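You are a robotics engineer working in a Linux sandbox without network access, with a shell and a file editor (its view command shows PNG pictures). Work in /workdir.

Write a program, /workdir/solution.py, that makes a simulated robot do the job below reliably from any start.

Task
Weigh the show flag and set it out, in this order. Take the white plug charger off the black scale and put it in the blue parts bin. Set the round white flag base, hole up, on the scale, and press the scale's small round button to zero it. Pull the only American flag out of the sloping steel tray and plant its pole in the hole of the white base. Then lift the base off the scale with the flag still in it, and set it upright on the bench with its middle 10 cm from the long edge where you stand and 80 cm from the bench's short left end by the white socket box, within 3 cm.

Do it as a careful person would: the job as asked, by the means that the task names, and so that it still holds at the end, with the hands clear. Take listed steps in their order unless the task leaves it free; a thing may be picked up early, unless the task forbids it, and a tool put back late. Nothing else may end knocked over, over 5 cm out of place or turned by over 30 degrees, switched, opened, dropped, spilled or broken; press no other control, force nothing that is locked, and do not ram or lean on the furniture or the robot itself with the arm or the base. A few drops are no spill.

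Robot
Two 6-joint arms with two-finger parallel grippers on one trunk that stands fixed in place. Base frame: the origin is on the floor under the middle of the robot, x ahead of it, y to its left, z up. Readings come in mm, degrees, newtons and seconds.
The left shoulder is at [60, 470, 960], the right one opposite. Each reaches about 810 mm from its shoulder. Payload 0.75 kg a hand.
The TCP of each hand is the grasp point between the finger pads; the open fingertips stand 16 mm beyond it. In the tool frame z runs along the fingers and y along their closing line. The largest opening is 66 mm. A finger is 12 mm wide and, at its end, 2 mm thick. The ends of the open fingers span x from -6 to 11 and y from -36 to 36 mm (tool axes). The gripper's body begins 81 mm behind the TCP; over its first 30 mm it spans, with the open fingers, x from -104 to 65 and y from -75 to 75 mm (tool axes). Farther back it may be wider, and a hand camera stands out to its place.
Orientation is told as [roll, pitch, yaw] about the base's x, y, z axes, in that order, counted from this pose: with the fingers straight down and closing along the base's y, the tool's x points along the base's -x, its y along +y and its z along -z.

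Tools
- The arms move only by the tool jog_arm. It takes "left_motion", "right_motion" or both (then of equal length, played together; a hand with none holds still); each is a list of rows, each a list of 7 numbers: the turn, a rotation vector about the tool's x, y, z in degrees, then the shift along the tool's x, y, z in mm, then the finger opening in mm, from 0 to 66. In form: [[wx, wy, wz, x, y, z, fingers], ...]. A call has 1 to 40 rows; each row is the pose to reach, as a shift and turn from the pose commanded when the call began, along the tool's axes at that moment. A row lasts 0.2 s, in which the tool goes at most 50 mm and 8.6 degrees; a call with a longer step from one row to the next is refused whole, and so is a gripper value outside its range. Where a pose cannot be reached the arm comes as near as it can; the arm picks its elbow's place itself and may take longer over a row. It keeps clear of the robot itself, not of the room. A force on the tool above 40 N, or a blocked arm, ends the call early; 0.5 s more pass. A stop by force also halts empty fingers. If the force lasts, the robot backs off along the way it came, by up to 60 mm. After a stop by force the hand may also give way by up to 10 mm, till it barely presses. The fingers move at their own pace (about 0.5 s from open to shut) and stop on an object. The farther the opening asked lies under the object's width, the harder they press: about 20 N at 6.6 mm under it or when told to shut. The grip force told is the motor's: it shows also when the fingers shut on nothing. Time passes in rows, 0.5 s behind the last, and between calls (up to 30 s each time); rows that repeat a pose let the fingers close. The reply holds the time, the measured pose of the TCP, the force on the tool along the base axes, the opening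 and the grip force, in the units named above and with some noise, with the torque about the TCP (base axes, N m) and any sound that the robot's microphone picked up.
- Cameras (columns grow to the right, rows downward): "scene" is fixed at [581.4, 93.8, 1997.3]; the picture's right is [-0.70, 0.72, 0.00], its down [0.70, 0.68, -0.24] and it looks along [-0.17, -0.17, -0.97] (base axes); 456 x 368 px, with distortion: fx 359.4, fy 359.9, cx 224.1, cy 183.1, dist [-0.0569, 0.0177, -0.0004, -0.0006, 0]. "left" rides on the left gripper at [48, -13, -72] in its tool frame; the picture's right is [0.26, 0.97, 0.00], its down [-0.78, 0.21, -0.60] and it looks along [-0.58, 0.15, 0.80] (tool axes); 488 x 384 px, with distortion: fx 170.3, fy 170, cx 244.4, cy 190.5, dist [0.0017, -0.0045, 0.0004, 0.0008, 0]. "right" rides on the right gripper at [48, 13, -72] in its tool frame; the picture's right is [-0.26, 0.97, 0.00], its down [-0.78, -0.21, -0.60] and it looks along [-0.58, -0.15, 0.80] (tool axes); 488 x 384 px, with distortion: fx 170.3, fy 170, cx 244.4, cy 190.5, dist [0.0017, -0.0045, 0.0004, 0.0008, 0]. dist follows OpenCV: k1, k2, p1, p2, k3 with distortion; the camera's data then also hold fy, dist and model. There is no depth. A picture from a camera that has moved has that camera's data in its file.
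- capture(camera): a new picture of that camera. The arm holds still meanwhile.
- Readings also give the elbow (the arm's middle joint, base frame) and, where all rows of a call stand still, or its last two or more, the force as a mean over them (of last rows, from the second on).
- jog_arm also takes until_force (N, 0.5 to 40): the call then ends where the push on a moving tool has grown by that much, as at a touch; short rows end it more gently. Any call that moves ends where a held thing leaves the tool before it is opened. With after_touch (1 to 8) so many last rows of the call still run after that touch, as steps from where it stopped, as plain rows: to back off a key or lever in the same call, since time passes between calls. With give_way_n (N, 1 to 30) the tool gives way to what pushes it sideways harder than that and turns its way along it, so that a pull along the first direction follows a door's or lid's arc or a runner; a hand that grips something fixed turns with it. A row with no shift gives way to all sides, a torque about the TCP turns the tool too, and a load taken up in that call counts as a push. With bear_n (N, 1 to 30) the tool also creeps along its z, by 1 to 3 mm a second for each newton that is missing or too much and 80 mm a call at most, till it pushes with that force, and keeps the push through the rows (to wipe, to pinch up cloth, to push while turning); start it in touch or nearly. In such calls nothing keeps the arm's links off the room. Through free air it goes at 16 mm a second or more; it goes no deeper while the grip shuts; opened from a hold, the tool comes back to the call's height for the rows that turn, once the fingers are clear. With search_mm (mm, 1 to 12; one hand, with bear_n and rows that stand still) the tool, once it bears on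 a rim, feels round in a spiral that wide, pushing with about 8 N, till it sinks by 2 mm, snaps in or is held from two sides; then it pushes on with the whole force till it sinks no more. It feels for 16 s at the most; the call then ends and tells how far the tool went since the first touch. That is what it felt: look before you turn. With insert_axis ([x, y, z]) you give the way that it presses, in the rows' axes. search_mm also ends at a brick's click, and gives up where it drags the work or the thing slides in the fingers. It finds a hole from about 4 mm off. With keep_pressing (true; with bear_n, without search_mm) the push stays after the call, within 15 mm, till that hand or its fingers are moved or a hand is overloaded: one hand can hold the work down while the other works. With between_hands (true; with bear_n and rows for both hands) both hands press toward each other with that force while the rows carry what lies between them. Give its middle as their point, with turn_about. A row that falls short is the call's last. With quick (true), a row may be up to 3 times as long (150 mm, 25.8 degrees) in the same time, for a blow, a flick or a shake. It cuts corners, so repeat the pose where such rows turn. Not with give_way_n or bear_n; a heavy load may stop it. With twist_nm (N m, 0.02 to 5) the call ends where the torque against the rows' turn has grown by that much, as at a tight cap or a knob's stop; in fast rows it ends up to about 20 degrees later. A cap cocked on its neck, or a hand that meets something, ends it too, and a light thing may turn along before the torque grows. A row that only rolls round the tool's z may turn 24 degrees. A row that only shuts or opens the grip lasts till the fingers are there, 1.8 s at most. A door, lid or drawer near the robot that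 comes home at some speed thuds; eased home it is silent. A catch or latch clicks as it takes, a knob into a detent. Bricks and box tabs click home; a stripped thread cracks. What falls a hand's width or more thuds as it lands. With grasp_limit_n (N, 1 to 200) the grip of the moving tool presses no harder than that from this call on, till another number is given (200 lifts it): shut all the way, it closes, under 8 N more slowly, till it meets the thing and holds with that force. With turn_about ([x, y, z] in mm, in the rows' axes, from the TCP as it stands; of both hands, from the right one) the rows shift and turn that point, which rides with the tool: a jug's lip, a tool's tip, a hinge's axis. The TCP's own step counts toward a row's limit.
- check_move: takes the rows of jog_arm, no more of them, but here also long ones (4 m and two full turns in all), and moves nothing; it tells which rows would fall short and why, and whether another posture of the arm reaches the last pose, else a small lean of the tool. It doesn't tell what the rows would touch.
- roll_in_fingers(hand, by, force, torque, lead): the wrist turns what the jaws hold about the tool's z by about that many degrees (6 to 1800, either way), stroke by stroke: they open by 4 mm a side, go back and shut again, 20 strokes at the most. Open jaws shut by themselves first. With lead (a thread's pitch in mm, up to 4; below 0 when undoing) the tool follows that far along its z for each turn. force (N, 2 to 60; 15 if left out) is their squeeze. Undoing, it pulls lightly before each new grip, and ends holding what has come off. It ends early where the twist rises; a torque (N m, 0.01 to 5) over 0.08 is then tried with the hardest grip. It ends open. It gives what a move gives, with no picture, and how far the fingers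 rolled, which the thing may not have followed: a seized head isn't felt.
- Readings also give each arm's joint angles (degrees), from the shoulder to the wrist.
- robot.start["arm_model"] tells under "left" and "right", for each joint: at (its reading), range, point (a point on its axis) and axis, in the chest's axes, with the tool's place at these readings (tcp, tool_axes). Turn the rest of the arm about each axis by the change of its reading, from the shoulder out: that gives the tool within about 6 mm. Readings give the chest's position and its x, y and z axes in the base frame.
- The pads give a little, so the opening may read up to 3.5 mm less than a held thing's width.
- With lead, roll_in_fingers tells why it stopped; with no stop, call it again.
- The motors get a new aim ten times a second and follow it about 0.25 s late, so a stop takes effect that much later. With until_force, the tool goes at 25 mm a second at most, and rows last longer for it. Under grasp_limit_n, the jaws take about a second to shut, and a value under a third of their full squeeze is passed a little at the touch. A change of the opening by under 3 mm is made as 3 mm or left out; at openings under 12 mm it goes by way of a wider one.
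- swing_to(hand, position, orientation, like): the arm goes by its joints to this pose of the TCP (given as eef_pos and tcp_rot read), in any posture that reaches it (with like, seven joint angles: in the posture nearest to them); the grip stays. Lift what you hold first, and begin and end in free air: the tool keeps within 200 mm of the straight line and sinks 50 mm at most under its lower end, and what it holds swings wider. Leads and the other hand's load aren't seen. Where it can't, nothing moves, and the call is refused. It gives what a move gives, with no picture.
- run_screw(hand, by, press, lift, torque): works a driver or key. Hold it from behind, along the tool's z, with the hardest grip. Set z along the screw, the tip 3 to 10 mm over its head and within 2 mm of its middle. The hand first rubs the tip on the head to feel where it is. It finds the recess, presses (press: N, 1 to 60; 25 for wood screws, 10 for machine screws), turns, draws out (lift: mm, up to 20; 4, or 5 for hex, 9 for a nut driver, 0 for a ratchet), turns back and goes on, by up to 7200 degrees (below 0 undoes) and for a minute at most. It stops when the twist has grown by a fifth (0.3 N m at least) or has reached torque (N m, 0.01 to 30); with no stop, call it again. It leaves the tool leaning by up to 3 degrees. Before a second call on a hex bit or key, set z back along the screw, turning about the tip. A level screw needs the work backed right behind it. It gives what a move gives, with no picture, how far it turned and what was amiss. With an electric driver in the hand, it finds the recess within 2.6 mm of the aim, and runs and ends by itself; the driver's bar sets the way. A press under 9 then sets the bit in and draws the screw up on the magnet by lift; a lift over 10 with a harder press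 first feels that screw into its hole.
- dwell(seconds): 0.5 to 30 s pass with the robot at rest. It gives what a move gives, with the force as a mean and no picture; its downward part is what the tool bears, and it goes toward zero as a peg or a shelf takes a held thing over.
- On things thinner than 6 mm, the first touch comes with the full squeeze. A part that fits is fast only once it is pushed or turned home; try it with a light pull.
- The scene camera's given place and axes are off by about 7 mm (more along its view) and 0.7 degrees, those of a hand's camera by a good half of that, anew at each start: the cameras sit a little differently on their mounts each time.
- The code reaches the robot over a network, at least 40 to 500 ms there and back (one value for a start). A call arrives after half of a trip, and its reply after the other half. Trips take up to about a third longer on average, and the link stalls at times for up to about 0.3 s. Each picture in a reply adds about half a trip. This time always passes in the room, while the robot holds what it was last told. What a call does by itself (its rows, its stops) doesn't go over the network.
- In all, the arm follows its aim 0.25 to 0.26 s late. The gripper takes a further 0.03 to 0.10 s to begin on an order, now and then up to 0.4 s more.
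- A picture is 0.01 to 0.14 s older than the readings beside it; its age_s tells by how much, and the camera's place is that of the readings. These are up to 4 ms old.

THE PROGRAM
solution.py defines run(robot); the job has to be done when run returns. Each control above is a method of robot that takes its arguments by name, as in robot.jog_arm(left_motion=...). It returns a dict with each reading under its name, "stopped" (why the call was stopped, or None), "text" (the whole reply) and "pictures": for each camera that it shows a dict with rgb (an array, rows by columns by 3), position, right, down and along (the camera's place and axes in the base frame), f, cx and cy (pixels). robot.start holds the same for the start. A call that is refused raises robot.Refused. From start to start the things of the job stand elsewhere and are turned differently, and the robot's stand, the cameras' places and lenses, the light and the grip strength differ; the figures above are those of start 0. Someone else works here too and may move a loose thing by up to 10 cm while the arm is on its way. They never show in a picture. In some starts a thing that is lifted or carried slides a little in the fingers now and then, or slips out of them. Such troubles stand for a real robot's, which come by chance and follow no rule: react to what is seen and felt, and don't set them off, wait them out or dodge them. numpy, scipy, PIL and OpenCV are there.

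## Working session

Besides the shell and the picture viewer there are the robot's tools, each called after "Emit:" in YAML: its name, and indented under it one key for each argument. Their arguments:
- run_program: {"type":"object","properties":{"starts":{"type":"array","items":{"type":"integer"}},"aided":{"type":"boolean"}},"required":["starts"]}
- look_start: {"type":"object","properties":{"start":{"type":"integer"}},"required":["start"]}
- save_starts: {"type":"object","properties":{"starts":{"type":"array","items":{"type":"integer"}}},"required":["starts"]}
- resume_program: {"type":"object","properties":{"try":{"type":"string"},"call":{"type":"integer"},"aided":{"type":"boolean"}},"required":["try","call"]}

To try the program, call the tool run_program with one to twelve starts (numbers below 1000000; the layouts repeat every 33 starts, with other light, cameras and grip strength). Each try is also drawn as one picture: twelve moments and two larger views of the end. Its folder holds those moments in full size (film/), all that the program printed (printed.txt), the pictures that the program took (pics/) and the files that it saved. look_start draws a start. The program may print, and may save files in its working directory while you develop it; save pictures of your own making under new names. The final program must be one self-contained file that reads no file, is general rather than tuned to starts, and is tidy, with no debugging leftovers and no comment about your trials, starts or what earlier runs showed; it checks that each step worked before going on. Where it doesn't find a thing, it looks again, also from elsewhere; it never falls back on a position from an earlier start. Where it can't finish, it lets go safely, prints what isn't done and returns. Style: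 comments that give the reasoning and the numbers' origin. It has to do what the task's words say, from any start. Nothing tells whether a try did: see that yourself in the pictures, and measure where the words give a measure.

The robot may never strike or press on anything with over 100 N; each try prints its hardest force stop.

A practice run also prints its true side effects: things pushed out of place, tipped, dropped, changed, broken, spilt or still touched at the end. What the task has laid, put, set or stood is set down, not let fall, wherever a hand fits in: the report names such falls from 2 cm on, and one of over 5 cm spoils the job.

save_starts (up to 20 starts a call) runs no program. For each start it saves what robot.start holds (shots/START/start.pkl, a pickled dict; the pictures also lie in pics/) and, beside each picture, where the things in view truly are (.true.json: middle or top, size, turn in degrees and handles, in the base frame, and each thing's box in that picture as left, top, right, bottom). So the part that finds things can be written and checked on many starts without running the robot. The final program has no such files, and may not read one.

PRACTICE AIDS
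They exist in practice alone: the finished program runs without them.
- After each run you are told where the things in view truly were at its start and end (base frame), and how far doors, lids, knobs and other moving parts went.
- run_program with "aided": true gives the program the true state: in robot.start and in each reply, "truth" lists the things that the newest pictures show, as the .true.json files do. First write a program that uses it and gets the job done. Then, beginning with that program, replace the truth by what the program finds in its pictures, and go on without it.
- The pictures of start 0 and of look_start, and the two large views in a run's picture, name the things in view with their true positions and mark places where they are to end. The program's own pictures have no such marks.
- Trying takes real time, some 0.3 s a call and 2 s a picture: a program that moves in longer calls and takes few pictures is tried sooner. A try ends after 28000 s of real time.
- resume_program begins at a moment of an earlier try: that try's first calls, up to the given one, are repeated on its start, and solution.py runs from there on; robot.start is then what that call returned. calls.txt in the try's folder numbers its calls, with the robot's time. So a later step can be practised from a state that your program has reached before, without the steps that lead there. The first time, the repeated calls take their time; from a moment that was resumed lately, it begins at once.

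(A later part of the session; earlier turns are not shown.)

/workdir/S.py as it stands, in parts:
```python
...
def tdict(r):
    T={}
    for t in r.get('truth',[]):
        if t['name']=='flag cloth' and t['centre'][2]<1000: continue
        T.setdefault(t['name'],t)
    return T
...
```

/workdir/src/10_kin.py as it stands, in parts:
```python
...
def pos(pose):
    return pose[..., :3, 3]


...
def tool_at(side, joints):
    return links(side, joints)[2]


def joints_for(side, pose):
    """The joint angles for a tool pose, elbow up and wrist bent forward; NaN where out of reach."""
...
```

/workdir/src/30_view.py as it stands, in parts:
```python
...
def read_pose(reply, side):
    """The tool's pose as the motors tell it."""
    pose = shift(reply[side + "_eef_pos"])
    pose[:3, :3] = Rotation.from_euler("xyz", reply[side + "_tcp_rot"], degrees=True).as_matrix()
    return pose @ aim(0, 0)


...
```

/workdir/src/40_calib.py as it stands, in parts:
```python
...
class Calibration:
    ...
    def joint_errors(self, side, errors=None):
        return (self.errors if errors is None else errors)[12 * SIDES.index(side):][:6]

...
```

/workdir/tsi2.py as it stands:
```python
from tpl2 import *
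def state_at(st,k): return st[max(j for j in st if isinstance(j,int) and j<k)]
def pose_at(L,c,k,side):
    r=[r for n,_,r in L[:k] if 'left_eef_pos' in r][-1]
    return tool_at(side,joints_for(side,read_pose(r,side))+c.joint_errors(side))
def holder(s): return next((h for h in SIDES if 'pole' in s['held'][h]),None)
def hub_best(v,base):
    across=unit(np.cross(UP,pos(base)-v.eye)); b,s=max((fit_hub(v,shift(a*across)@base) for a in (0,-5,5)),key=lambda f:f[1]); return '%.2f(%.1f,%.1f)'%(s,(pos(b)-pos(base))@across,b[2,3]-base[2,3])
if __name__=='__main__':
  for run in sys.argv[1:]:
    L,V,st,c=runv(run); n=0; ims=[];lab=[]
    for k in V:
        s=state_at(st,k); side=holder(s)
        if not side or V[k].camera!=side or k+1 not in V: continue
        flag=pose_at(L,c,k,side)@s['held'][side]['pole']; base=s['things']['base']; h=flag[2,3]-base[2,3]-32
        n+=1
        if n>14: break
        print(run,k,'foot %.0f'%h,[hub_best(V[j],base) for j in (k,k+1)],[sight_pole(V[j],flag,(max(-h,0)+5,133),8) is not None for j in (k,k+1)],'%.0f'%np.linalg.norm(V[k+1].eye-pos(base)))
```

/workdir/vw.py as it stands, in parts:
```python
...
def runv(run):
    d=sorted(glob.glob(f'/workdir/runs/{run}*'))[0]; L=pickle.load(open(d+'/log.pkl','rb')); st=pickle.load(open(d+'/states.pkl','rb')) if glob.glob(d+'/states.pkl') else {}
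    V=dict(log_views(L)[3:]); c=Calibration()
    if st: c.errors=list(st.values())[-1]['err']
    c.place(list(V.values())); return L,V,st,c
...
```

Emit:
run_program:
  starts: [316,317,318,319,320,321,322,323,324,325,326,327]
  aided: true

```text
start 316: the program ran to its end; ended at 483 s after 203 calls; force stops 0; side effects: none; picture: runs/056_start316/film.png
truly, at the start (base frame, mm): plug charger middle [480.0, 150.0, 820.0], turned 90.0 degrees; parts bin middle [436.0, 314.0, 822.0], turned -93.0 degrees; flag desk stand middle [553.0, -33.0, 806.0], turned -142.0 degrees; kitchen scale pan top [508.0, 130.0, 808.0], turned -90.0 degrees; kitchen scale tare button middle [404.0, 75.0, 809.0], slid to -0.0 (shut 0.0, open 2.0); small american flag middle [539.0, -380.0, 1082.0], turned -57.0 degrees; white stand's hole top [553.0, -33.0, 797.0], turned -142.0 degrees; demo bench top [710.0, 60.0, 790.0], turned 90.0 degrees; degreaser spray trigger middle [397.0, 684.0, 1015.0], turned to -0.0 degrees (shut 0.0, open 20.0); degreaser spray middle [410.0, 650.0, 925.0], turned -70.0 degrees; flag cloth middle [500.0, -428.0, 1110.0], its own corners [[541.0, -386.0, 1093.0], [463.0, -461.0, 1035.0], [428.0, -397.0, 1094.0], [540.0, -410.0, 1191.0]], 41% lying open; sponge bowl middle [410.0, 475.0, 815.0], turned 90.0 degrees; bolt middle [437.0, 329.0, 803.0], turned -3.0 degrees
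truly, at the end (base frame, mm): plug charger middle [439.0, 319.0, 815.0], turned 94.0 degrees; parts bin middle [436.0, 314.0, 822.0], turned -93.0 degrees; flag desk stand middle [433.0, -58.0, 806.0], turned -102.0 degrees; kitchen scale pan top [508.0, 130.0, 808.0], turned -90.0 degrees; kitchen scale tare button middle [404.0, 75.0, 809.0], slid to -0.0 (shut 0.0, open 2.0); small american flag middle [437.0, -63.0, 937.0], turned 34.0 degrees; white stand's hole top [433.0, -58.0, 797.0], turned -102.0 degrees; demo bench top [710.0, 60.0, 790.0], turned 90.0 degrees; degreaser spray middle [410.0, 650.0, 925.0], turned -70.0 degrees; sponge bowl middle [410.0, 475.0, 815.0], turned 90.0 degrees
truly, parts that move: kitchen scale tare button slides from 0 (shut) to 2 (open) mm: -0 at the start, -0 to 1.8 on the way, -0 at the end; degreaser spray trigger turns from 0 (shut) to 20 (open) degrees: -0 at the start, -0 to -0 on the way, -0 at the end; turntable plate turns from 0 (shut) to 360 (open) degrees: 0.3 at the start, 0.3 to 0.3 on the way, 0.3 at the end
rough [342.46 762.56] [330.18 741.95] [330.18 742.95]
== [68] survey
   grip charger 34.8 askew 0
white 2177
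== [89] charger_to_bin
   grip base 16.5 askew -30
== [111] base_to_scale
   [122] heard: click
zero 0.9305755
== [127] zero_scale
 pull -0 pull 6 pull 11 pull 16 pull 21 pull 26   foot 1 -0.4   foot 1 -2.4
   sight base [-0.11  0.08] foot [-4.29 -1.67] rise 1.6 hi 1.1 dist 177 cross 86  -1.2 0.4/-3.5>-5.1  -1.0 -1.1/-18.7>-23.0
   deep 2 [array([ 0.93,  1.05, 23.56]), array([ 0.67,  0.85, 22.8 ])]
== [178] plant_flag
   grip base 17.4 askew 15
goal miss [-2.94 -0.24 -0.  ]
== [201] set_out
The job is done.
calls 203 pics 58 cpu 18

start 317: the program ran to its end; ended at 522 s after 241 calls; force stops 0; side effects: none; picture: runs/056_start317/film.png
truly, at the start (base frame, mm): plug charger middle [619.0, 170.0, 820.0], turned 90.0 degrees; parts bin middle [662.0, 305.0, 822.0], turned -96.0 degrees; flag desk stand middle [549.0, -69.0, 806.0], turned -29.0 degrees; kitchen scale pan top [647.0, 150.0, 808.0], turned -90.0 degrees; kitchen scale tare button middle [543.0, 95.0, 809.0], slid to -0.0 (shut 0.0, open 2.0); small american flag middle [589.0, -330.0, 1082.0], turned -57.0 degrees; white stand's hole top [549.0, -69.0, 797.0], turned -29.0 degrees; demo bench top [760.0, 110.0, 790.0], turned 90.0 degrees; flag cloth middle [550.0, -378.0, 1110.0], its own corners [[591.0, -336.0, 1093.0], [513.0, -411.0, 1035.0], [478.0, -347.0, 1094.0], [590.0, -360.0, 1191.0]], 41% lying open; locating pin middle [574.0, -468.0, 951.0], turned 90.0 degrees; locating pin middle [574.0, -500.0, 943.0], turned 90.0 degrees; locating pin middle [607.0, -404.0, 968.0], turned 90.0 degrees; sponge bowl middle [460.0, 525.0, 815.0], turned 90.0 degrees; degreaser spray middle [460.0, 700.0, 925.0], turned -70.0 degrees
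truly, at the end (base frame, mm): plug charger middle [656.0, 306.0, 814.0], turned 116.0 degrees; parts bin middle [662.0, 305.0, 822.0], turned -96.0 degrees; flag desk stand middle [490.0, -6.0, 806.0], turned 7.0 degrees; kitchen scale pan top [647.0, 150.0, 808.0], turned -90.0 degrees; kitchen scale tare button middle [543.0, 95.0, 809.0], slid to -0.0 (shut 0.0, open 2.0); small american flag middle [495.0, -10.0, 937.0], turned 54.0 degrees; white stand's hole top [490.0, -6.0, 797.0], turned 7.0 degrees; demo bench top [760.0, 110.0, 790.0], turned 90.0 degrees; degreaser spray middle [460.0, 700.0, 925.0], turned -70.0 degrees
truly, parts that move: kitchen scale tare button slides from 0 (shut) to 2 (open) mm: -0 at the start, -0 to 0.8 on the way, -0 at the end; degreaser spray trigger turns from 0 (shut) to 20 (open) degrees: -0 at the start, -0 to -0 on the way, -0 at the end; turntable plate turns from 0 (shut) to 360 (open) degrees: 0.3 at the start, 0.3 to 0.3 on the way, 0.3 at the end
rough [380.58 786.65] [383.8  797.46] [383.8  800.46]
== [65] survey
   grip charger 36.2 askew 10
white 2029
== [84] charger_to_bin
   grip base 17.8 askew -30
== [104] base_to_scale
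   [112] heard: click
zero 0.86337304
== [117] zero_scale
 pull 0 pull 10 pull 18 pull 23 pull 27   foot 1 1.0   foot 1 -2.2
   sight base [3.85 1.41] foot [-0.12  1.33] rise 1.4 hi -0.6 dist 207 cross -83  0.2 0.7/-3.8>-4.5
   sight base [-0.28 -0.4 ] foot [-0.14 -0.82] rise -0.8 hi -0.5 dist 207 cross -86  -0.5 -0.6/-0.6>-0.6
   sight base [ 0.79 -0.28] foot [0.14 0.52] rise 0.4 hi -0.2 dist 207 cross -86  1.6 -0.6/-0.3>-0.3
   sight base [ 0.5  -0.09] foot [-0.36 -0.46] rise -0.1 hi -0.1 dist 207 cross -86  -0.3 -0.0/-1.1>-5.0  0.2 -0.3/-12.9>-13.7  0.6 -1.0/-21.5>-24.2
   deep 1 [array([-1.27,  1.12, 23.68]), array([-0.66, -0.54, 24.74])]
== [212] plant_flag
   grip base 17.5 askew 10
   look_for base
goal miss [ 7.82 -1.07  0.  ]
== [240] set_out
The job is done.
calls 241 pics 67 cpu 21

start 318: the program ran to its end; ended at 459 s after 224 calls; force stops 0; side effects: none; picture: runs/056_start318/film.png
truly, at the start (base frame, mm): plug charger middle [527.0, 20.0, 820.0], turned 90.0 degrees; parts bin middle [460.0, 199.0, 822.0], turned 116.0 degrees; flag desk stand middle [448.0, -218.0, 806.0], turned -17.0 degrees; kitchen scale pan top [555.0, 0.0, 808.0], turned -90.0 degrees; kitchen scale tare button middle [451.0, -55.0, 809.0], slid to -0.0 (shut 0.0, open 2.0); small american flag middle [539.0, -480.0, 1082.0], turned -57.0 degrees; white stand's hole top [448.0, -218.0, 797.0], turned -17.0 degrees; demo bench top [710.0, -40.0, 790.0], turned 90.0 degrees; degreaser spray middle [410.0, 550.0, 925.0], turned -70.0 degrees; sponge bowl middle [410.0, 375.0, 815.0], turned 90.0 degrees; flag cloth middle [500.0, -528.0, 1110.0], its own corners [[541.0, -486.0, 1093.0], [463.0, -561.0, 1035.0], [428.0, -497.0, 1094.0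], [540.0, -510.0, 1191.0]], 41% lying open; display turntable plug middle [605.0, 579.0, 880.0], turned 0.0 degrees
truly, at the end (base frame, mm): plug charger middle [451.0, 207.0, 809.0], turned 124.0 degrees; parts bin middle [460.0, 199.0, 822.0], turned 116.0 degrees; flag desk stand middle [430.0, -150.0, 806.0], turned 56.0 degrees; kitchen scale pan top [555.0, 0.0, 808.0], turned -90.0 degrees; kitchen scale tare button middle [451.0, -55.0, 809.0], slid to -0.0 (shut 0.0, open 2.0); small american flag middle [431.0, -156.0, 937.0], turned 21.0 degrees; white stand's hole top [430.0, -150.0, 797.0], turned 56.0 degrees; demo bench top [710.0, -40.0, 790.0], turned 90.0 degrees; flag cloth middle [452.0, -201.0, 969.0], its own corners [[435.0, -155.0, 949.0], [480.0, -243.0, 896.0], [396.0, -247.0, 938.0], [436.0, -161.0, 1051.0]], 48% lying open
truly, parts that move: kitchen scale tare button slides from 0 (shut) to 2 (open) mm: -0 at the start, -0 to 2 on the way, -0 at the end; degreaser spray trigger turns from 0 (shut) to 20 (open) degrees: -0 at the start, -0 to -0 on the way, -0 at the end; turntable plate turns from 0 (shut) to 360 (open) degrees: 0.3 at the start, 0.3 to 0.3 on the way, 0.3 at the end
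rough [355.06 639.97] [338.96 636.91] [337.96 643.91]
== [67] survey
   grip charger 35.0 askew 0
white 1861
== [87] charger_to_bin
   grip base 25.3 askew -70
== [110] base_to_scale
   [119] heard: click
zero 0.9220163
== [124] zero_scale
 pull 0 pull 8 pull 15 pull 22 pull 30   foot 1 1.5   foot 1 -1.0
   sight base [-0.03 -0.49] foot [1.92 0.19] rise -1.4 hi 0.9 dist 172 cross 92  -1.9 -0.4/-0.0>-0.1
   sight base [0.42 0.84] foot [-0.41 -0.55] rise -0.2 hi 0.8 dist 172 cross 93  1.4 0.7/-0.3>-0.4
   sight base [-0.66 -0.25] foot [-0.44 -0.07] rise -0.2 hi 1.2 dist 173 cross 91  -0.1 1.1/-0.6>-0.6
   sight base [0.09 0.1 ] foot [0.86 0.49] rise 0.8 hi 0.8 dist 172 cross 92  -0.7 -0.9/1.4>0.6
   sight base [0.25 0.09] foot [-0.2 -0.1] rise -0.4 hi 0.9 dist 172 cross 92  0.4 -0.8/-2.9>-5.4  0.5 -0.3/-20.0>-24.0
   deep 1 [array([ 0.11, -0.57, 24.61]), array([ 0.04, -0.78, 23.82])]
== [205] plant_flag
   grip base 17.8 askew 10
goal miss [-5.25  4.03  0.  ]
== [222] set_out
The job is done.
calls 224 pics 66 cpu 17

start 319: the program ran to its end; ended at 979 s after 410 calls; force stops 0; side effects: none; picture: runs/056_start319/film.png
truly, at the start (base frame, mm): plug charger middle [486.0, 170.0, 820.0], turned 90.0 degrees; parts bin middle [454.0, 336.0, 822.0], turned 168.0 degrees; flag desk stand middle [548.0, -63.0, 806.0], turned -101.0 degrees; kitchen scale pan top [514.0, 150.0, 808.0], turned -90.0 degrees; kitchen scale tare button middle [410.0, 95.0, 809.0], slid to -0.0 (shut 0.0, open 2.0); small american flag middle [589.0, -330.0, 1082.0], turned -57.0 degrees; white stand's hole top [548.0, -63.0, 797.0], turned -101.0 degrees; demo bench top [760.0, 110.0, 790.0], turned 90.0 degrees; flag cloth middle [550.0, -378.0, 1110.0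], its own corners [[591.0, -336.0, 1093.0], [513.0, -411.0, 1035.0], [478.0, -347.0, 1094.0], [590.0, -360.0, 1191.0]], 41% lying open; locating pin middle [574.0, -484.0, 947.0], turned 90.0 degrees; locating pin middle [574.0, -500.0, 943.0], turned 90.0 degrees; locating pin middle [607.0, -404.0, 968.0], turned 90.0 degrees
truly, at the end (base frame, mm): plug charger middle [462.0, 329.0, 816.0], turned -7.0 degrees; parts bin middle [454.0, 338.0, 822.0], turned 168.0 degrees; flag desk stand middle [483.0, -5.0, 806.0], turned -93.0 degrees; kitchen scale pan top [514.0, 150.0, 808.0], turned -90.0 degrees; kitchen scale tare button middle [410.0, 95.0, 809.0], slid to -0.0 (shut 0.0, open 2.0); small american flag middle [487.0, -10.0, 937.0], turned 48.0 degrees; white stand's hole top [483.0, -5.0, 797.0], turned -93.0 degrees; demo bench top [760.0, 110.0, 790.0], turned 90.0 degrees; degreaser spray middle [460.0, 700.0, 925.0], turned -70.0 degrees
truly, parts that move: kitchen scale tare button slides from 0 (shut) to 2 (open) mm: -0 at the start, -0 to 2 on the way, -0 at the end; degreaser spray trigger turns from 0 (shut) to 20 (open) degrees: -0 at the start, -0 to -0 on the way, -0 at the end; turntable plate turns from 0 (shut) to 360 (open) degrees: 0.3 at the start, 0.3 to 0.3 on the way, 0.3 at the end
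rough [373.03 790.55] [383.88 798.8 ] [384.88 795.8 ]
Setback: the bin is not to be seen.
rough [383.85 798.81] [382.89 802.43] [383.89 796.43]
== [124] survey
   grip charger 35.1 askew 0
   [134] STOP stopped in row 8 (left hand): the held thing left the tool; the commanded pose is now the measured one
Setback: left arm: stopped in row 8 (left hand): the held thing left the tool; the commanded pose is now the measured one.
white 0
   look_for charger
   grip charger 35.1 askew 0
white 1807
== [164] charger_to_bin
   grip base 17.8 askew -30
   look_for base
== [185] base_to_scale
   [194] heard: click
zero 0.5454327
zero 0.682427
zero 0.93322885
== [203] zero_scale
 pull 0 pull 5 pull 11 pull 18 pull 24 pull 30   foot 1 -0.7   foot 1 -0.1
   sight base [0.47 1.05] foot [2.16 2.55] rise -1.6 hi -0.6 dist 185 cross 86  -0.1 -0.2/-3.4>-4.4
   sight base [-0.12  0.78] foot [-0.29  0.3 ] rise -0.9 hi -0.3 dist 185 cross 86  0.4 -1.2/0.9>0.1
   sight base [0.46 0.3 ] foot [-0.55 -1.22] rise 1.1 hi -0.4 dist 185 cross 86  1.4 -1.2/-4.7>-2.1
   sight base [0.87 2.7 ] foot [0.37 0.47] rise 0.4 hi -0.1 dist 185 cross 84  0.6 1.3/1.4>1.8
   sight base [0.28 0.99] foot [-0.32 -0.23] rise -0.5 hi -0.3 dist 185 cross 84  1.2 0.7/1.4>1.0
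   sight base [-0.02 -0.03] foot [0.43 0.45] rise -0.4 hi -0.3 dist 185 cross 83  1.4 -1.2/0.6>0.7
   sight base [-0.64  0.61] foot [-0.01 -0.2 ] rise -0.1 hi -0.1 dist 184 cross 83  -0.6 0.0/0.9>0.7
   sight base [0.04 0.48] foot [-0.41  0.38] rise 0.1 hi -0.3 dist 184 cross 83  -0.8 -0.8/0.8>0.6
   sight base [-0.41 -0.94] foot [0.75 0.16] rise -0.3 hi -0.3 dist 184 cross 84  0.0 -2.2/0.2>0.5   look_for base

   sight base [ 0.24 -0.06] foot [-0.99 -0.93] rise 0.9 hi -0.6 dist 162 cross 99  -0.5 -1.4/-4.2>-7.0  0.5 -0.7/-20.1>-22.6
   deep 1 [array([-0.2 , -0.63, 23.47]), array([-0.29,  0.87, 21.82])]
== [345] plant_flag
   look_for base
   grip base 18.1 askew 20
   [371] STOP stopped in row 22 (left hand): the held thing left the tool; the commanded pose is now the measured one
Setback: left arm: stopped in row 22 (left hand): the held thing left the tool; the commanded pose is now the measured one.
   look_for base
   grip base 18.7 askew 25
goal miss [-2.09  0.78  0.  ]
== [407] set_out
The job is done.
calls 410 pics 118 cpu 35

start 320: the program ran to its end; ended at 497 s after 240 calls; force stops 0; side effects: none; picture: runs/056_start320/film.png
truly, at the start (base frame, mm): plug charger middle [525.0, -80.0, 820.0], turned 90.0 degrees; parts bin middle [499.0, 96.0, 822.0], turned 11.0 degrees; flag desk stand middle [633.0, -308.0, 806.0], turned -5.0 degrees; kitchen scale pan top [553.0, -100.0, 808.0], turned -90.0 degrees; kitchen scale tare button middle [449.0, -155.0, 809.0], slid to -0.0 (shut 0.0, open 2.0); small american flag middle [540.0, -580.0, 1082.0], turned -57.0 degrees; white stand's hole top [633.0, -308.0, 797.0], turned -5.0 degrees; demo bench top [710.0, -140.0, 790.0], turned 90.0 degrees; degreaser spray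 trigger middle [397.0, 485.0, 1015.0], turned to -0.0 degrees (shut 0.0, open 20.0); degreaser spray middle [410.0, 450.0, 925.0], turned -70.0 degrees; flag cloth middle [500.0, -627.0, 1110.0], its own corners [[542.0, -586.0, 1093.0], [464.0, -661.0, 1035.0], [428.0, -597.0, 1094.0], [540.0, -610.0, 1191.0]], 41% lying open; display turntable plug middle [605.0, 479.0, 880.0], turned 0.0 degrees; sponge bowl middle [410.0, 275.0, 815.0], turned 90.0 degrees
truly, at the end (base frame, mm): plug charger middle [512.0, 100.0, 813.0], turned 5.0 degrees; parts bin middle [499.0, 96.0, 822.0], turned 11.0 degrees; flag desk stand middle [430.0, -252.0, 806.0], turned -30.0 degrees; kitchen scale pan top [553.0, -100.0, 808.0], turned -90.0 degrees; kitchen scale tare button middle [449.0, -155.0, 809.0], slid to -0.0 (shut 0.0, open 2.0); small american flag middle [432.0, -258.0, 937.0], turned -11.0 degrees; white stand's hole top [430.0, -252.0, 797.0], turned -30.0 degrees; demo bench top [710.0, -140.0, 790.0], turned 90.0 degrees; flag cloth middle [427.0, -307.0, 969.0], its own corners [[436.0, -259.0, 949.0], [426.0, -358.0, 896.0], [355.0, -316.0, 940.0], [437.0, -265.0, 1050.0]], 49% lying open; degreaser spray middle [410.0, 450.0, 925.0], turned -70.0 degrees
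truly, parts that move: kitchen scale tare button slides from 0 (shut) to 2 (open) mm: -0 at the start, -0 to 1.8 on the way, -0 at the end; degreaser spray trigger turns from 0 (shut) to 20 (open) degrees: -0 at the start, -0 to -0 on the way, -0 at the end; turntable plate turns from 0 (shut) to 360 (open) degrees: 0.3 at the start, 0.3 to 0.3 on the way, 0.3 at the end
rough [321.   556.96] [331.01 544.09] [331.01 543.09]
== [60] survey
   grip charger 34.8 askew 0
   grip charger 34.8 askew 0
white 1609
== [97] charger_to_bin
   grip base 11.6 askew 40
Setback: the fingers shut to 12 mm, not on the base.
Setback: the base has been moved.
   grip base 17.7 askew 5
== [136] base_to_scale
   [148] heard: click
zero 0.010966245
zero 0.88933027
== [155] zero_scale
 pull -0 pull 8 pull 14 pull 20 pull 26   foot 1 -0.1   foot 1 -0.6
   sight base [-4.14 -0.92] foot [-0.47  0.18] rise -0.7 hi 0.1 dist 200 cross 81  0.1 1.5/0.1>-0.0
   sight base [-0.05 -0.63] foot [0.94 0.07] rise -0.5 hi 0.5 dist 201 cross 81  -0.1 0.1/-1.0>-0.8
   sight base [ 0.77 -0.31] foot [-0.83 -0.4 ] rise 1.3 hi 0.6 dist 202 cross 80  -0.2 -0.2/-2.5>-5.3  1.2 -0.2/-19.5>-23.5
   deep 1 [array([-1.74, -1.44, 24.17]), array([-1.41, -1.59, 23.95])]
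== [217] plant_flag
   grip base 17.4 askew -10
goal miss [-4.32  4.01  0.  ]
== [237] set_out
The job is done.
calls 240 pics 71 cpu 24

start 321: the program ran to its end; ended at 486 s after 189 calls; force stops 0; side effects: none; picture: runs/056_start321/film.png
truly, at the start (base frame, mm): plug charger middle [537.0, 20.0, 820.0], turned 90.0 degrees; parts bin middle [508.0, 184.0, 822.0], turned 93.0 degrees; flag desk stand middle [637.0, -223.0, 806.0], turned 19.0 degrees; kitchen scale pan top [565.0, 0.0, 808.0], turned -90.0 degrees; small american flag middle [539.0, -480.0, 1082.0], turned -57.0 degrees; white stand's hole top [637.0, -223.0, 797.0], turned 19.0 degrees; demo bench top [710.0, -40.0, 790.0], turned 90.0 degrees; degreaser spray trigger middle [397.0, 584.0, 1015.0], turned to -0.0 degrees (shut 0.0, open 20.0); degreaser spray middle [410.0, 550.0, 925.0], turned -70.0 degrees; flag cloth middle [500.0, -528.0, 1110.0], its own corners [[541.0, -486.0, 1093.0], [463.0, -561.0, 1035.0], [428.0, -497.0, 1094.0], [540.0, -510.0, 1191.0]], 41% lying open; sponge bowl middle [410.0, 375.0, 815.0], turned 90.0 degrees; display turntable plug middle [605.0, 579.0, 880.0], turned 0.0 degrees
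truly, at the end (base frame, mm): plug charger middle [499.0, 196.0, 809.0], turned 97.0 degrees; parts bin middle [508.0, 184.0, 822.0], turned 93.0 degrees; flag desk stand middle [431.0, -154.0, 806.0], turned -20.0 degrees; kitchen scale pan top [565.0, 0.0, 808.0], turned -90.0 degrees; kitchen scale tare button middle [461.0, -55.0, 809.0], slid to -0.0 (shut 0.0, open 2.0); small american flag middle [434.0, -159.0, 937.0], turned -3.0 degrees; white stand's hole top [431.0, -154.0, 797.0], turned -20.0 degrees; demo bench top [710.0, -40.0, 790.0], turned 90.0 degrees; degreaser spray middle [410.0, 550.0, 925.0], turned -70.0 degrees; flag cloth middle [436.0, -208.0, 970.0], its own corners [[438.0, -160.0, 949.0], [442.0, -259.0, 896.0], [365.0, -228.0, 941.0], [440.0, -166.0, 1050.0]], 47% lying open
truly, parts that move: degreaser spray trigger turns from 0 (shut) to 20 (open) degrees: -0 at the start, -0 to -0 on the way, -0 at the end; kitchen scale tare button slides from 0 (shut) to 2 (open) mm: -0 at the start, -0 to 2 on the way, -0 at the end; turntable plate turns from 0 (shut) to 360 (open) degrees: 0.3 at the start, 0.3 to 0.3 on the way, 0.3 at the end
rough [329.31 673.2 ] [328.07 652.69] [330.07 649.69]
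== [65] survey
   grip charger 34.8 askew 0
white 1786
== [87] charger_to_bin
   grip base 17.6 askew -20
== [109] base_to_scale
   [121] heard: click
zero 0.90725744
== [126] zero_scale
 pull -0 pull 8 pull 16 pull 24   foot 1 2.5   foot 1 -1.5
   sight base [ 0.19 -0.16] foot [ 0.29 -0.4 ] rise 0.1 hi 0.4 dist 169 cross 95  -0.0 0.7/-3.4>-5.8  0.2 -0.1/-19.5>-24.4
   deep 1 [array([ 0.57,  0.37, 24.35]), array([ 0.38, -1.42, 23.91])]
== [168] plant_flag
   grip base 18.1 askew 15
goal miss [-1.47  2.2   0.  ]
== [186] set_out
The job is done.
calls 189 pics 58 cpu 17

start 322: the program ran to its end; ended at 434 s after 219 calls; force stops 0; side effects: none; picture: runs/056_start322/film.png
truly, at the start (base frame, mm): plug charger middle [533.0, 20.0, 820.0], turned 90.0 degrees; parts bin middle [463.0, 193.0, 822.0], turned -115.0 degrees; flag desk stand middle [602.0, -235.0, 806.0], turned 67.0 degrees; kitchen scale pan top [561.0, 0.0, 808.0], turned -90.0 degrees; kitchen scale tare button middle [457.0, -55.0, 809.0], slid to -0.0 (shut 0.0, open 2.0); small american flag middle [539.0, -480.0, 1082.0], turned -57.0 degrees; white stand's hole top [602.0, -235.0, 797.0], turned 67.0 degrees; demo bench top [710.0, -40.0, 790.0], turned 90.0 degrees; degreaser spray middle [410.0, 550.0, 925.0], turned -70.0 degrees; sponge bowl middle [410.0, 375.0, 815.0], turned 90.0 degrees; flag cloth middle [500.0, -528.0, 1110.0], its own corners [[541.0, -486.0, 1093.0], [463.0, -561.0, 1035.0], [428.0, -497.0, 1094.0], [540.0, -510.0, 1191.0]], 41% lying open; display turntable plug middle [605.0, 579.0, 880.0], turned 0.0 degrees
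truly, at the end (base frame, mm): plug charger middle [473.0, 185.0, 808.0], turned 62.0 degrees; parts bin middle [463.0, 193.0, 822.0], turned -115.0 degrees; flag desk stand middle [436.0, -154.0, 806.0], turned 72.0 degrees; kitchen scale pan top [562.0, 0.0, 808.0], turned -90.0 degrees; kitchen scale tare button middle [458.0, -55.0, 809.0], slid to -0.0 (shut 0.0, open 2.0); small american flag middle [439.0, -159.0, 937.0], turned 8.0 degrees; white stand's hole top [436.0, -154.0, 797.0], turned 72.0 degrees; demo bench top [710.0, -40.0, 790.0], turned 90.0 degrees; degreaser spray middle [410.0, 550.0, 925.0], turned -70.0 degrees; flag cloth middle [451.0, -207.0, 970.0], its own corners [[444.0, -159.0, 949.0], [469.0, -256.0, 896.0], [387.0, -242.0, 940.0], [446.0, -164.0, 1050.0]], 48% lying open
truly, parts that move: kitchen scale tare button slides from 0 (shut) to 2 (open) mm: -0 at the start, -0 to 1.7 on the way, -0 at the end; degreaser spray trigger turns from 0 (shut) to 20 (open) degrees: -0 at the start, -0 to -0 on the way, -0 at the end; turntable plate turns from 0 (shut) to 360 (open) degrees: 0.4 at the start, 0.4 to 0.4 on the way, 0.4 at the end
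rough [330.54 653.53] [335.07 642.09] [336.07 642.09]
== [68] survey
   grip charger 37.2 askew 10
white 1767
== [90] charger_to_bin
   grip base 18.2 askew -35
== [115] base_to_scale
   [126] heard: click
zero 0.93672246
== [131] zero_scale
 pull -0! pull 1!! pull 3 pull 13 pull 16 pull 21 pull 25 pull 29   foot 1 -2.5   foot 1 -1.5
   sight base [-1.43  0.63] foot [-1.41 -1.02] rise 3.2 hi -1.1 dist 150 cross 89  -0.5 0.4/1.0>0.9
   sight base [-0.56 -1.09] foot [-0.15 -0.3 ] rise -0.4 hi -1.1 dist 151 cross 88  -0.7 0.2/0.5>0.5
   sight base [1.73 2.4 ] foot [-0.61 -0.15] rise 0.2 hi -1.2 dist 149 cross 89  -0.5 -0.1/-1.1>-6.2  0.8 0.6/-21.5>-23.3
   deep 0 [array([-1.57, -1.99, 23.63]), array([-0.93, -0.19, 22.85])]
== [198] plant_flag
   look_for scale
   grip base 18.6 askew 10
goal miss [-0.58  1.47  0.  ]
== [217] set_out
The job is done.
calls 219 pics 63 cpu 17

start 323: the program ran to its end; ended at 505 s after 201 calls; force stops 0; side effects: none; picture: runs/056_start323/film.png
truly, at the start (base frame, mm): plug charger middle [530.0, 230.0, 820.0], turned 90.0 degrees; parts bin middle [480.0, 360.0, 822.0], turned -90.0 degrees; flag desk stand middle [480.0, 20.0, 806.0], turned -23.0 degrees; kitchen scale pan top [558.0, 210.0, 808.0], turned -90.0 degrees; kitchen scale tare button middle [454.0, 155.0, 809.0], slid to -0.0 (shut 0.0, open 2.0); small american flag middle [589.0, -330.0, 1082.0], turned -57.0 degrees; white stand's hole top [480.0, 20.0, 797.0], turned -23.0 degrees; demo bench top [760.0, 110.0, 790.0], turned 90.0 degrees; flag cloth middle [550.0, -378.0, 1110.0], its own corners [[591.0, -336.0, 1093.0], [513.0, -411.0, 1035.0], [478.0, -347.0, 1094.0], [590.0, -360.0, 1191.0]], 41% lying open; locating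 pin middle [574.0, -468.0, 951.0], turned 90.0 degrees; locating pin middle [574.0, -484.0, 947.0], turned 90.0 degrees; locating pin middle [607.0, -404.0, 968.0], turned 90.0 degrees
truly, at the end (base frame, mm): plug charger middle [482.0, 365.0, 816.0], turned 90.0 degrees; parts bin middle [480.0, 360.0, 822.0], turned -90.0 degrees; flag desk stand middle [483.0, -6.0, 806.0], turned 0.0 degrees; kitchen scale pan top [558.0, 210.0, 808.0], turned -90.0 degrees; kitchen scale tare button middle [454.0, 155.0, 809.0], slid to -0.0 (shut 0.0, open 2.0); small american flag middle [487.0, -2.0, 937.0], turned 122.0 degrees; white stand's hole top [483.0, -6.0, 797.0], turned 0.0 degrees; demo bench top [760.0, 110.0, 790.0], turned 90.0 degrees
truly, parts that move: kitchen scale tare button slides from 0 (shut) to 2 (open) mm: -0 at the start, -0 to 2 on the way, -0 at the end; degreaser spray trigger turns from 0 (shut) to 20 (open) degrees: -0 at the start, -0 to -0 on the way, -0 at the end; turntable plate turns from 0 (shut) to 360 (open) degrees: 0.3 at the start, 0.3 to 0.3 on the way, 0.3 at the end
rough [371.38 803.75] [386.13 800.66] [386.13 794.66]
== [65] survey
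   grip charger 35.0 askew 0
white 2148
== [85] charger_to_bin
   grip base 17.2 askew -5
== [104] base_to_scale
   [113] heard: click
zero 0.93518114
== [118] zero_scale
 pull -0 pull 7 pull 18 pull 26   foot 1 -1.1   foot 1 -1.1
   sight base [-3.51  5.61] foot [-3.24 -0.5 ] rise 2.9 hi -0.5 dist 300 cross -67  0.2 -0.7/-3.6>-7.4  0.9 -1.8/-20.1>-22.6
   deep 1 [array([-2.39,  1.41, 22.88])]
== [182] plant_flag
   grip base 23.7 askew 30
goal miss [-2.11 -1.19 -0.  ]
== [199] set_out
The job is done.
calls 201 pics 60 cpu 18

start 324: the program ran to its end; ended at 514 s after 216 calls; force stops 0; side effects: none; picture: runs/056_start324/film.png
truly, at the start (base frame, mm): plug charger middle [530.0, 120.0, 820.0], turned 90.0 degrees; parts bin middle [476.0, 249.0, 822.0], turned 88.0 degrees; flag desk stand middle [564.0, -164.0, 806.0], turned 27.0 degrees; kitchen scale pan top [558.0, 100.0, 808.0], turned -90.0 degrees; kitchen scale tare button middle [454.0, 45.0, 809.0], slid to -0.0 (shut 0.0, open 2.0); small american flag middle [589.0, -430.0, 1082.0], turned -57.0 degrees; white stand's hole top [564.0, -164.0, 797.0], turned 27.0 degrees; demo bench top [760.0, 10.0, 790.0], turned 90.0 degrees; degreaser spray middle [460.0, 600.0, 925.0], turned -70.0 degrees; sponge bowl middle [460.0, 425.0, 815.0], turned 90.0 degrees; washer middle [452.0, 272.0, 795.0], turned 178.0 degrees
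truly, at the end (base frame, mm): plug charger middle [472.0, 264.0, 809.0], turned 90.0 degrees; parts bin middle [476.0, 249.0, 822.0], turned 88.0 degrees; flag desk stand middle [483.0, -109.0, 806.0], turned 64.0 degrees; kitchen scale pan top [558.0, 100.0, 808.0], turned -90.0 degrees; small american flag middle [480.0, -112.0, 937.0], turned -4.0 degrees; white stand's hole top [483.0, -109.0, 797.0], turned 64.0 degrees; demo bench top [760.0, 10.0, 790.0], turned 90.0 degrees
truly, parts that move: kitchen scale tare button slides from 0 (shut) to 2 (open) mm: -0 at the start, -0 to 1.1 on the way, -0 at the end; degreaser spray trigger turns from 0 (shut) to 20 (open) degrees: -0 at the start, -0 to -0 on the way, -0 at the end; turntable plate turns from 0 (shut) to 360 (open) degrees: 0.4 at the start, 0.4 to 0.4 on the way, 0.4 at the end
rough [383.64 712.33] [382.82 695.91] [387.82 693.91]
== [62] survey
   grip charger 34.9 askew 0
white 1895
== [83] charger_to_bin
   grip base 17.6 askew -35
== [109] base_to_scale
   [118] heard: click
zero 0.80190295
== [123] zero_scale
 pull -0 pull 5 pull 11 pull 17 pull 22 pull 28   foot 1 1.0   foot 1 -0.5
   sight base [-1.48  1.1 ] foot [1.12 0.24] rise -1.0 hi 0.0 dist 168 cross 102  1.3 -0.1/0.1>0.1
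   sight base [0.65 1.74] foot [-0.27 -0.01] rise 0.0 hi -0.5 dist 167 cross 101  1.5 0.6/5.6>6.8
   sight base [-0.05  0.23] foot [ 0.12 -0.03] rise 0.4 hi -0.4 dist 166 cross 100  1.1 -0.7/-2.4>-5.9  0.6 -1.2/-19.1>-23.7
   deep 1 [array([ 0.24, -0.86, 23.88]), array([-0.34, -0.63, 24.78])]
== [189] plant_flag
   grip base 18.2 askew 15
goal miss [-1.28 -5.01  0.  ]
== [214] set_out
The job is done.
calls 216 pics 62 cpu 18

start 325: the program ran to its end; ended at 433 s after 197 calls; force stops 0; side effects: none; picture: runs/056_start325/film.png
truly, at the start (base frame, mm): plug charger middle [594.0, -180.0, 820.0], turned 90.0 degrees; parts bin middle [505.0, -38.0, 822.0], turned 96.0 degrees; flag desk stand middle [581.0, -366.0, 806.0], turned 173.0 degrees; kitchen scale pan top [622.0, -200.0, 808.0], turned -90.0 degrees; small american flag middle [540.0, -680.0, 1082.0], turned -57.0 degrees; white stand's hole top [581.0, -366.0, 797.0], turned 173.0 degrees; demo bench top [710.0, -240.0, 790.0], turned 90.0 degrees; degreaser spray middle [410.0, 350.0, 925.0], turned -70.0 degrees; lid middle [400.0, 670.0, 818.0], turned 100.0 degrees; display turntable plug middle [605.0, 379.0, 880.0], turned 0.0 degrees
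truly, at the end (base frame, mm): plug charger middle [501.0, -27.0, 811.0], turned 96.0 degrees; parts bin middle [505.0, -38.0, 822.0], turned 96.0 degrees; flag desk stand middle [437.0, -359.0, 806.0], turned 134.0 degrees; kitchen scale pan top [622.0, -200.0, 808.0], turned -90.0 degrees; kitchen scale tare button middle [518.0, -255.0, 809.0], slid to -0.0 (shut 0.0, open 2.0); small american flag middle [437.0, -365.0, 937.0], turned 59.0 degrees; white stand's hole top [437.0, -359.0, 797.0], turned 134.0 degrees; demo bench top [710.0, -240.0, 790.0], turned 90.0 degrees; flag cloth middle [478.0, -389.0, 970.0], its own corners [[439.0, -362.0, 949.0], [527.0, -405.0, 897.0], [460.0, -457.0, 937.0], [440.0, -368.0, 1051.0]], 49% lying open; degreaser spray middle [410.0, 350.0, 925.0], turned -70.0 degrees
truly, parts that move: kitchen scale tare button slides from 0 (shut) to 2 (open) mm: -0 at the start, -0 to 2 on the way, -0 at the end; turntable plate turns from 0 (shut) to 360 (open) degrees: 0.3 at the start, 0.3 to 0.3 on the way, 0.3 at the end; degreaser spray trigger turns from 0 (shut) to 20 (open) degrees: -0 at the start, -0 to -0 on the way, -0 at the end
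rough [331.63 436.22] [334.11 446.31] [334.11 444.31]
== [64] survey
   grip charger 35.0 askew 0
white 1994
== [84] charger_to_bin
   grip base 18.2 askew 75
== [104] base_to_scale
   [113] heard: click
zero 0.23918884
zero 0.9276781
== [120] zero_scale
 pull -0 pull 9 pull 15! pull 18 pull 25 pull 31   foot 1 0.4   foot 1 -0.6
   sight base [1.57 4.49] foot [-1.33 -1.4 ] rise 2.0 hi -1.1 dist 288 cross 87  0.5 0.0/-4.5>-6.0  0.5 0.7/-21.7>-22.5
   deep 1 [array([-0.39, -1.31, 23.43]), array([-0.27,  1.46, 22.5 ])]
== [171] plant_flag
   grip base 17.8 askew -20
goal miss [1.68 0.97 0.  ]
== [194] set_out
The job is done.
calls 197 pics 59 cpu 16

start 326: the program ran to its end; ended at 528 s after 202 calls; force stops 0; side effects: none; picture: runs/056_start326/film.png
truly, at the start (base frame, mm): plug charger middle [530.0, 7.0, 820.0], turned 90.0 degrees; parts bin middle [480.0, 137.0, 822.0], turned -90.0 degrees; flag desk stand middle [507.0, -175.0, 806.0], turned -177.0 degrees; kitchen scale pan top [558.0, -13.0, 808.0], turned -90.0 degrees; kitchen scale tare button middle [454.0, -68.0, 809.0], slid to -0.0 (shut 0.0, open 2.0); small american flag middle [589.0, -530.0, 1082.0], turned -57.0 degrees; white stand's hole top [507.0, -175.0, 797.0], turned -177.0 degrees; demo bench top [760.0, -90.0, 790.0], turned 90.0 degrees; degreaser spray trigger middle [447.0, 534.0, 1015.0], turned to -0.0 degrees (shut 0.0, open 20.0); degreaser spray middle [460.0, 500.0, 925.0], turned -70.0 degrees; sponge bowl middle [460.0, 325.0, 815.0], turned 90.0 degrees
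truly, at the end (base frame, mm): plug charger middle [484.0, 140.0, 814.0], turned 71.0 degrees; parts bin middle [480.0, 137.0, 822.0], turned -90.0 degrees; flag desk stand middle [482.0, -206.0, 806.0], turned 149.0 degrees; kitchen scale pan top [558.0, -13.0, 808.0], turned -90.0 degrees; kitchen scale tare button middle [454.0, -68.0, 809.0], slid to -0.0 (shut 0.0, open 2.0); small american flag middle [488.0, -205.0, 937.0], turned 3.0 degrees; white stand's hole top [482.0, -206.0, 797.0], turned 149.0 degrees; demo bench top [760.0, -90.0, 790.0], turned 90.0 degrees; degreaser spray middle [460.0, 500.0, 925.0], turned -70.0 degrees; flag cloth middle [497.0, -251.0, 971.0], its own corners [[493.0, -205.0, 949.0], [508.0, -305.0, 900.0], [429.0, -278.0, 944.0], [498.0, -204.0, 1050.0]], 48% lying open
truly, parts that move: kitchen scale tare button slides from 0 (shut) to 2 (open) mm: -0 at the start, -0 to 0.8 on the way, -0 at the end; degreaser spray trigger turns from 0 (shut) to 20 (open) degrees: -0 at the start, -0 to -0 on the way, -0 at the end; turntable plate turns from 0 (shut) to 360 (open) degrees: 0.3 at the start, 0.3 to 0.3 on the way, 0.3 at the end
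rough [373.52 586.76] [384.02 594.14] [381.02 595.14]
== [68] survey
   grip charger 36.3 askew 10
white 2021
== [87] charger_to_bin
   grip base 24.6 askew 55
== [111] base_to_scale
   [118] heard: click
   [119] heard: click
zero 0.47971895
zero 0.9353802
== [126] zero_scale
 pull -0 pull 7 pull 14 pull 21 pull 29   foot 1 -0.4   foot 1 -3.0
   sight base [-1.13  6.13] foot [-1.77  0.01] rise 0.3 hi 0.3 dist 166 cross 97  0.9 -0.5/-1.6>-5.4  -0.2 0.3/-21.7>-24.2
   deep 2 [array([-0.56, -0.21, 25.12]), array([-0.53, -0.19, 23.68])]
== [176] plant_flag
   look_for base
   grip base 18.9 askew 5
goal miss [-0.57 -1.63  0.  ]
== [199] set_out
The job is done.
calls 202 pics 60 cpu 17

start 327: the program ran to its end; ended at 440 s after 194 calls; force stops 0; side effects: none; picture: runs/056_start327/film.png
truly, at the start (base frame, mm): plug charger middle [499.0, -30.0, 820.0], turned 90.0 degrees; parts bin middle [473.0, 151.0, 822.0], turned -104.0 degrees; flag desk stand middle [649.0, -199.0, 806.0], turned -161.0 degrees; kitchen scale pan top [527.0, -50.0, 808.0], turned -90.0 degrees; kitchen scale tare button middle [423.0, -105.0, 809.0], slid to -0.0 (shut 0.0, open 2.0); small american flag middle [589.0, -530.0, 1082.0], turned -57.0 degrees; white stand's hole top [649.0, -199.0, 797.0], turned -161.0 degrees; demo bench top [760.0, -90.0, 790.0], turned 90.0 degrees; degreaser spray trigger middle [447.0, 535.0, 1015.0], turned to -0.0 degrees (shut 0.0, open 20.0); degreaser spray middle [460.0, 500.0, 925.0], turned -70.0 degrees; flag cloth middle [550.0, -577.0, 1110.0], its own corners [[592.0, -536.0, 1093.0], [514.0, -611.0, 1035.0], [478.0, -547.0, 1094.0], [590.0, -560.0, 1191.0]], 41% lying open; sponge bowl middle [460.0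, 325.0, 815.0], turned 90.0 degrees
truly, at the end (base frame, mm): plug charger middle [475.0, 157.0, 816.0], turned 86.0 degrees; parts bin middle [473.0, 151.0, 822.0], turned -104.0 degrees; flag desk stand middle [477.0, -200.0, 806.0], turned 174.0 degrees; kitchen scale pan top [527.0, -50.0, 808.0], turned -90.0 degrees; kitchen scale tare button middle [423.0, -105.0, 809.0], slid to -0.0 (shut 0.0, open 2.0); small american flag middle [480.0, -204.0, 937.0], turned -2.0 degrees; white stand's hole top [477.0, -200.0, 797.0], turned 174.0 degrees; demo bench top [760.0, -90.0, 790.0], turned 90.0 degrees; degreaser spray middle [460.0, 500.0, 925.0], turned -70.0 degrees; flag cloth middle [484.0, -254.0, 970.0], its own corners [[485.0, -205.0, 949.0], [491.0, -305.0, 897.0], [414.0, -276.0, 942.0], [487.0, -210.0, 1050.0]], 48% lying open
truly, parts that move: kitchen scale tare button slides from 0 (shut) to 2 (open) mm: -0 at the start, -0 to 1.3 on the way, -0 at the end; degreaser spray trigger turns from 0 (shut) to 20 (open) degrees: -0 at the start, -0 to -0 on the way, -0 at the end; turntable plate turns from 0 (shut) to 360 (open) degrees: 0.4 at the start, 0.4 to 0.4 on the way, 0.4 at the end
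rough [392.86 585.24] [391.7  595.66] [389.7  599.66]
== [63] survey
   grip charger 34.8 askew 0
white 2019
== [83] charger_to_bin
   grip base 18.3 askew 35
== [107] base_to_scale
   [118] heard: click
zero 0.937628
== [123] zero_scale
 pull -0 pull 6 pull 13 pull 21 pull 29   foot 1 4.0   foot 1 -0.6
   sight base [2.66 1.04] foot [2.49 0.4 ] rise -1.4 hi -0.3 dist 172 cross 90  -0.7 -0.1/-3.0>-6.3  -0.7 -0.3/-20.5>-23.8
   deep 1 [array([ 0.62,  0.53, 23.11]), array([ 0.7 , -0.63, 23.54])]
== [174] plant_flag
   grip base 17.1 askew 5
goal miss [-5.41  3.34  0.  ]
== [191] set_out
The job is done.
calls 194 pics 58 cpu 17
```

```bash
cd /workdir && export OMP_NUM_THREADS=1 && cat > tmiss.py <<'E'
from toff import *
run=sys.argv[1]; a,b=int(sys.argv[2]),int(sys.argv[3])
L,V,st,c=runv(run)
for k in range(a,b):
    n,arg,r=L[k]; T=tdict(r); t=[x for x in r.get('truth',[]) if x['name']=='flag desk stand' and x['centre'][0]<740]
    s=st.get(k); est=pos(s['things']['base']) if s and 'base' in s['things'] else None
    if n=='capture': print(k,n,arg['camera'],'true',t[0]['centre'] if t else None,'est',est); continue
    side='left' if ('left_motion' in arg or arg.get('hand')=='left') else 'right'
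    q=joints_for(side,read_pose(r,side))+c.joint_errors(side); P=tool_at(side,q)
    print(k,n,side,pos(P),P[:3,2],'gap %.1f'%r[side+'_finger_gap'],'F',np.array(r[side+'_ft_force']),'true',t[0]['centre'] if t else None)
E
python tmiss.py 056_start320 97 126
```

```text
97 capture left true [633.0, -308.0, 806.0] est [ 629.39 -308.99  790.  ]
98 capture scene true [633.0, -308.0, 806.0] est [ 629.39 -308.99  790.  ]
99 jog_arm left [ 430.87  416.23 1327.64] [ 0.91 -0.13 -0.4 ] gap 44.9 F [ 9.5 -3.2 10.9] true [633.0, -308.0, 806.0]
100 jog_arm left [ 245.79  503.8  1213.37] [ 0.39  0.07 -0.92] gap 44.9 F [6.5 1.9 9.7] true [633.0, -308.0, 806.0]
101 jog_arm right [ 244.22 -502.61 1214.54] [ 0.39 -0.08 -0.92] gap 65.8 F [ 4.7 -3.  10.1] true [633.0, -308.0, 806.0]
102 jog_arm right [ 653.22 -427.8  1152.79] [ 0.91  0.14 -0.38] gap 65.8 F [-14.9   0.1  -3.9] true [633.0, -308.0, 806.0]
103 jog_arm right [ 608.92 -325.27  869.8 ] [ 0.39  0.32 -0.87] gap 65.8 F [ 2.4 -0.3  4.5] true [633.0, -308.0, 806.0]
104 capture right true [633.0, -308.0, 806.0] est [ 629.39 -308.99  790.  ]
105 capture scene true [633.0, -308.0, 806.0] est [ 629.66 -308.46  790.  ]
106 jog_arm right [ 621.34 -316.07  843.84] [ 0.39  0.32 -0.86] gap 65.8 F [-19.2  -3.9   3.1] true [633.0, -308.0, 806.0]
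107 jog_arm right [ 629.14 -308.3   821.24] [ 0.39  0.32 -0.87] gap 65.8 F [-19.8  -2.7   4.1] true [633.0, -308.0, 806.0]
108 jog_arm right [ 631.75 -306.1   822.64] [ 0.39  0.32 -0.86] gap 11.6 F [-6.2 -1.5  3.6] true [622.0, -314.0, 806.0]
109 jog_arm left [ 243.47  504.02 1212.57] [ 0.39  0.07 -0.92] gap 65.8 F [ 2.5 -2.1 -1.9] true [622.0, -314.0, 806.0]
110 jog_arm right [ 631.84 -305.89  822.64] [ 0.39  0.32 -0.86] gap 36.5 F [-8.1 -1.8  3.6] true [622.0, -314.0, 806.0]
111 jog_arm right [ 618.17 -317.49  881.8 ] [ 0.38  0.32 -0.87] gap 36.5 F [17.3  3.8 -5.5] true [622.0, -314.0, 806.0]
112 capture scene true [622.0, -314.0, 806.0] est [ 629.66 -308.46  790.  ]
113 jog_arm right [ 618.37 -319.37  882.29] [ 0.38  0.32 -0.87] gap 66.1 F [19.7  3.2 -4.1] true [622.0, -314.0, 806.0]
114 jog_arm right [ 606.49 -324.38  864.61] [ 0.4   0.28 -0.87] gap 66.1 F [23.1  2.6 -3.4] true [622.0, -314.0, 806.0]
115 capture right true [622.0, -314.0, 806.0] est [ 629.66 -308.46  790.  ]
116 capture scene true [622.0, -314.0, 806.0] est [ 618.45 -314.73  790.  ]
117 jog_arm left [ 243.07  504.12 1212.87] [ 0.39  0.07 -0.92] gap 65.8 F [ 1.2 -2.1 -0.3] true [622.0, -314.0, 806.0]
118 jog_arm right [ 605.99 -324.19  864.91] [ 0.4   0.28 -0.87] gap 66.1 F [19.6  1.9 -4.9] true [622.0, -314.0, 806.0]
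119 capture scene true [622.0, -314.0, 806.0] est [ 618.45 -314.73  790.  ]
120 jog_arm right [ 606.09 -323.88  865.1 ] [ 0.4   0.29 -0.87] gap 66.1 F [17.1  3.  -5.1] true [622.0, -314.0, 806.0]
121 jog_arm right [ 607.64 -316.02  874.84] [ 0.26  0.02 -0.97] gap 66.1 F [-22.5  -7.6  -0.8] true [622.0, -314.0, 806.0]
122 capture right true [622.0, -314.0, 806.0] est [ 618.45 -314.73  790.  ]
123 capture scene true [622.0, -314.0, 806.0] est [ 618.11 -315.19  790.  ]
124 jog_arm right [ 614.44 -315.12  846.02] [ 0.26  0.02 -0.97] gap 66.1 F [-17.5  -4.5   3.1] true [622.0, -314.0, 806.0]
125 jog_arm right [ 619.52 -315.02  821.18] [ 0.25  0.02 -0.97] gap 66.1 F [-21.5  -6.7   3.1] true [622.0, -314.0, 806.0]
```

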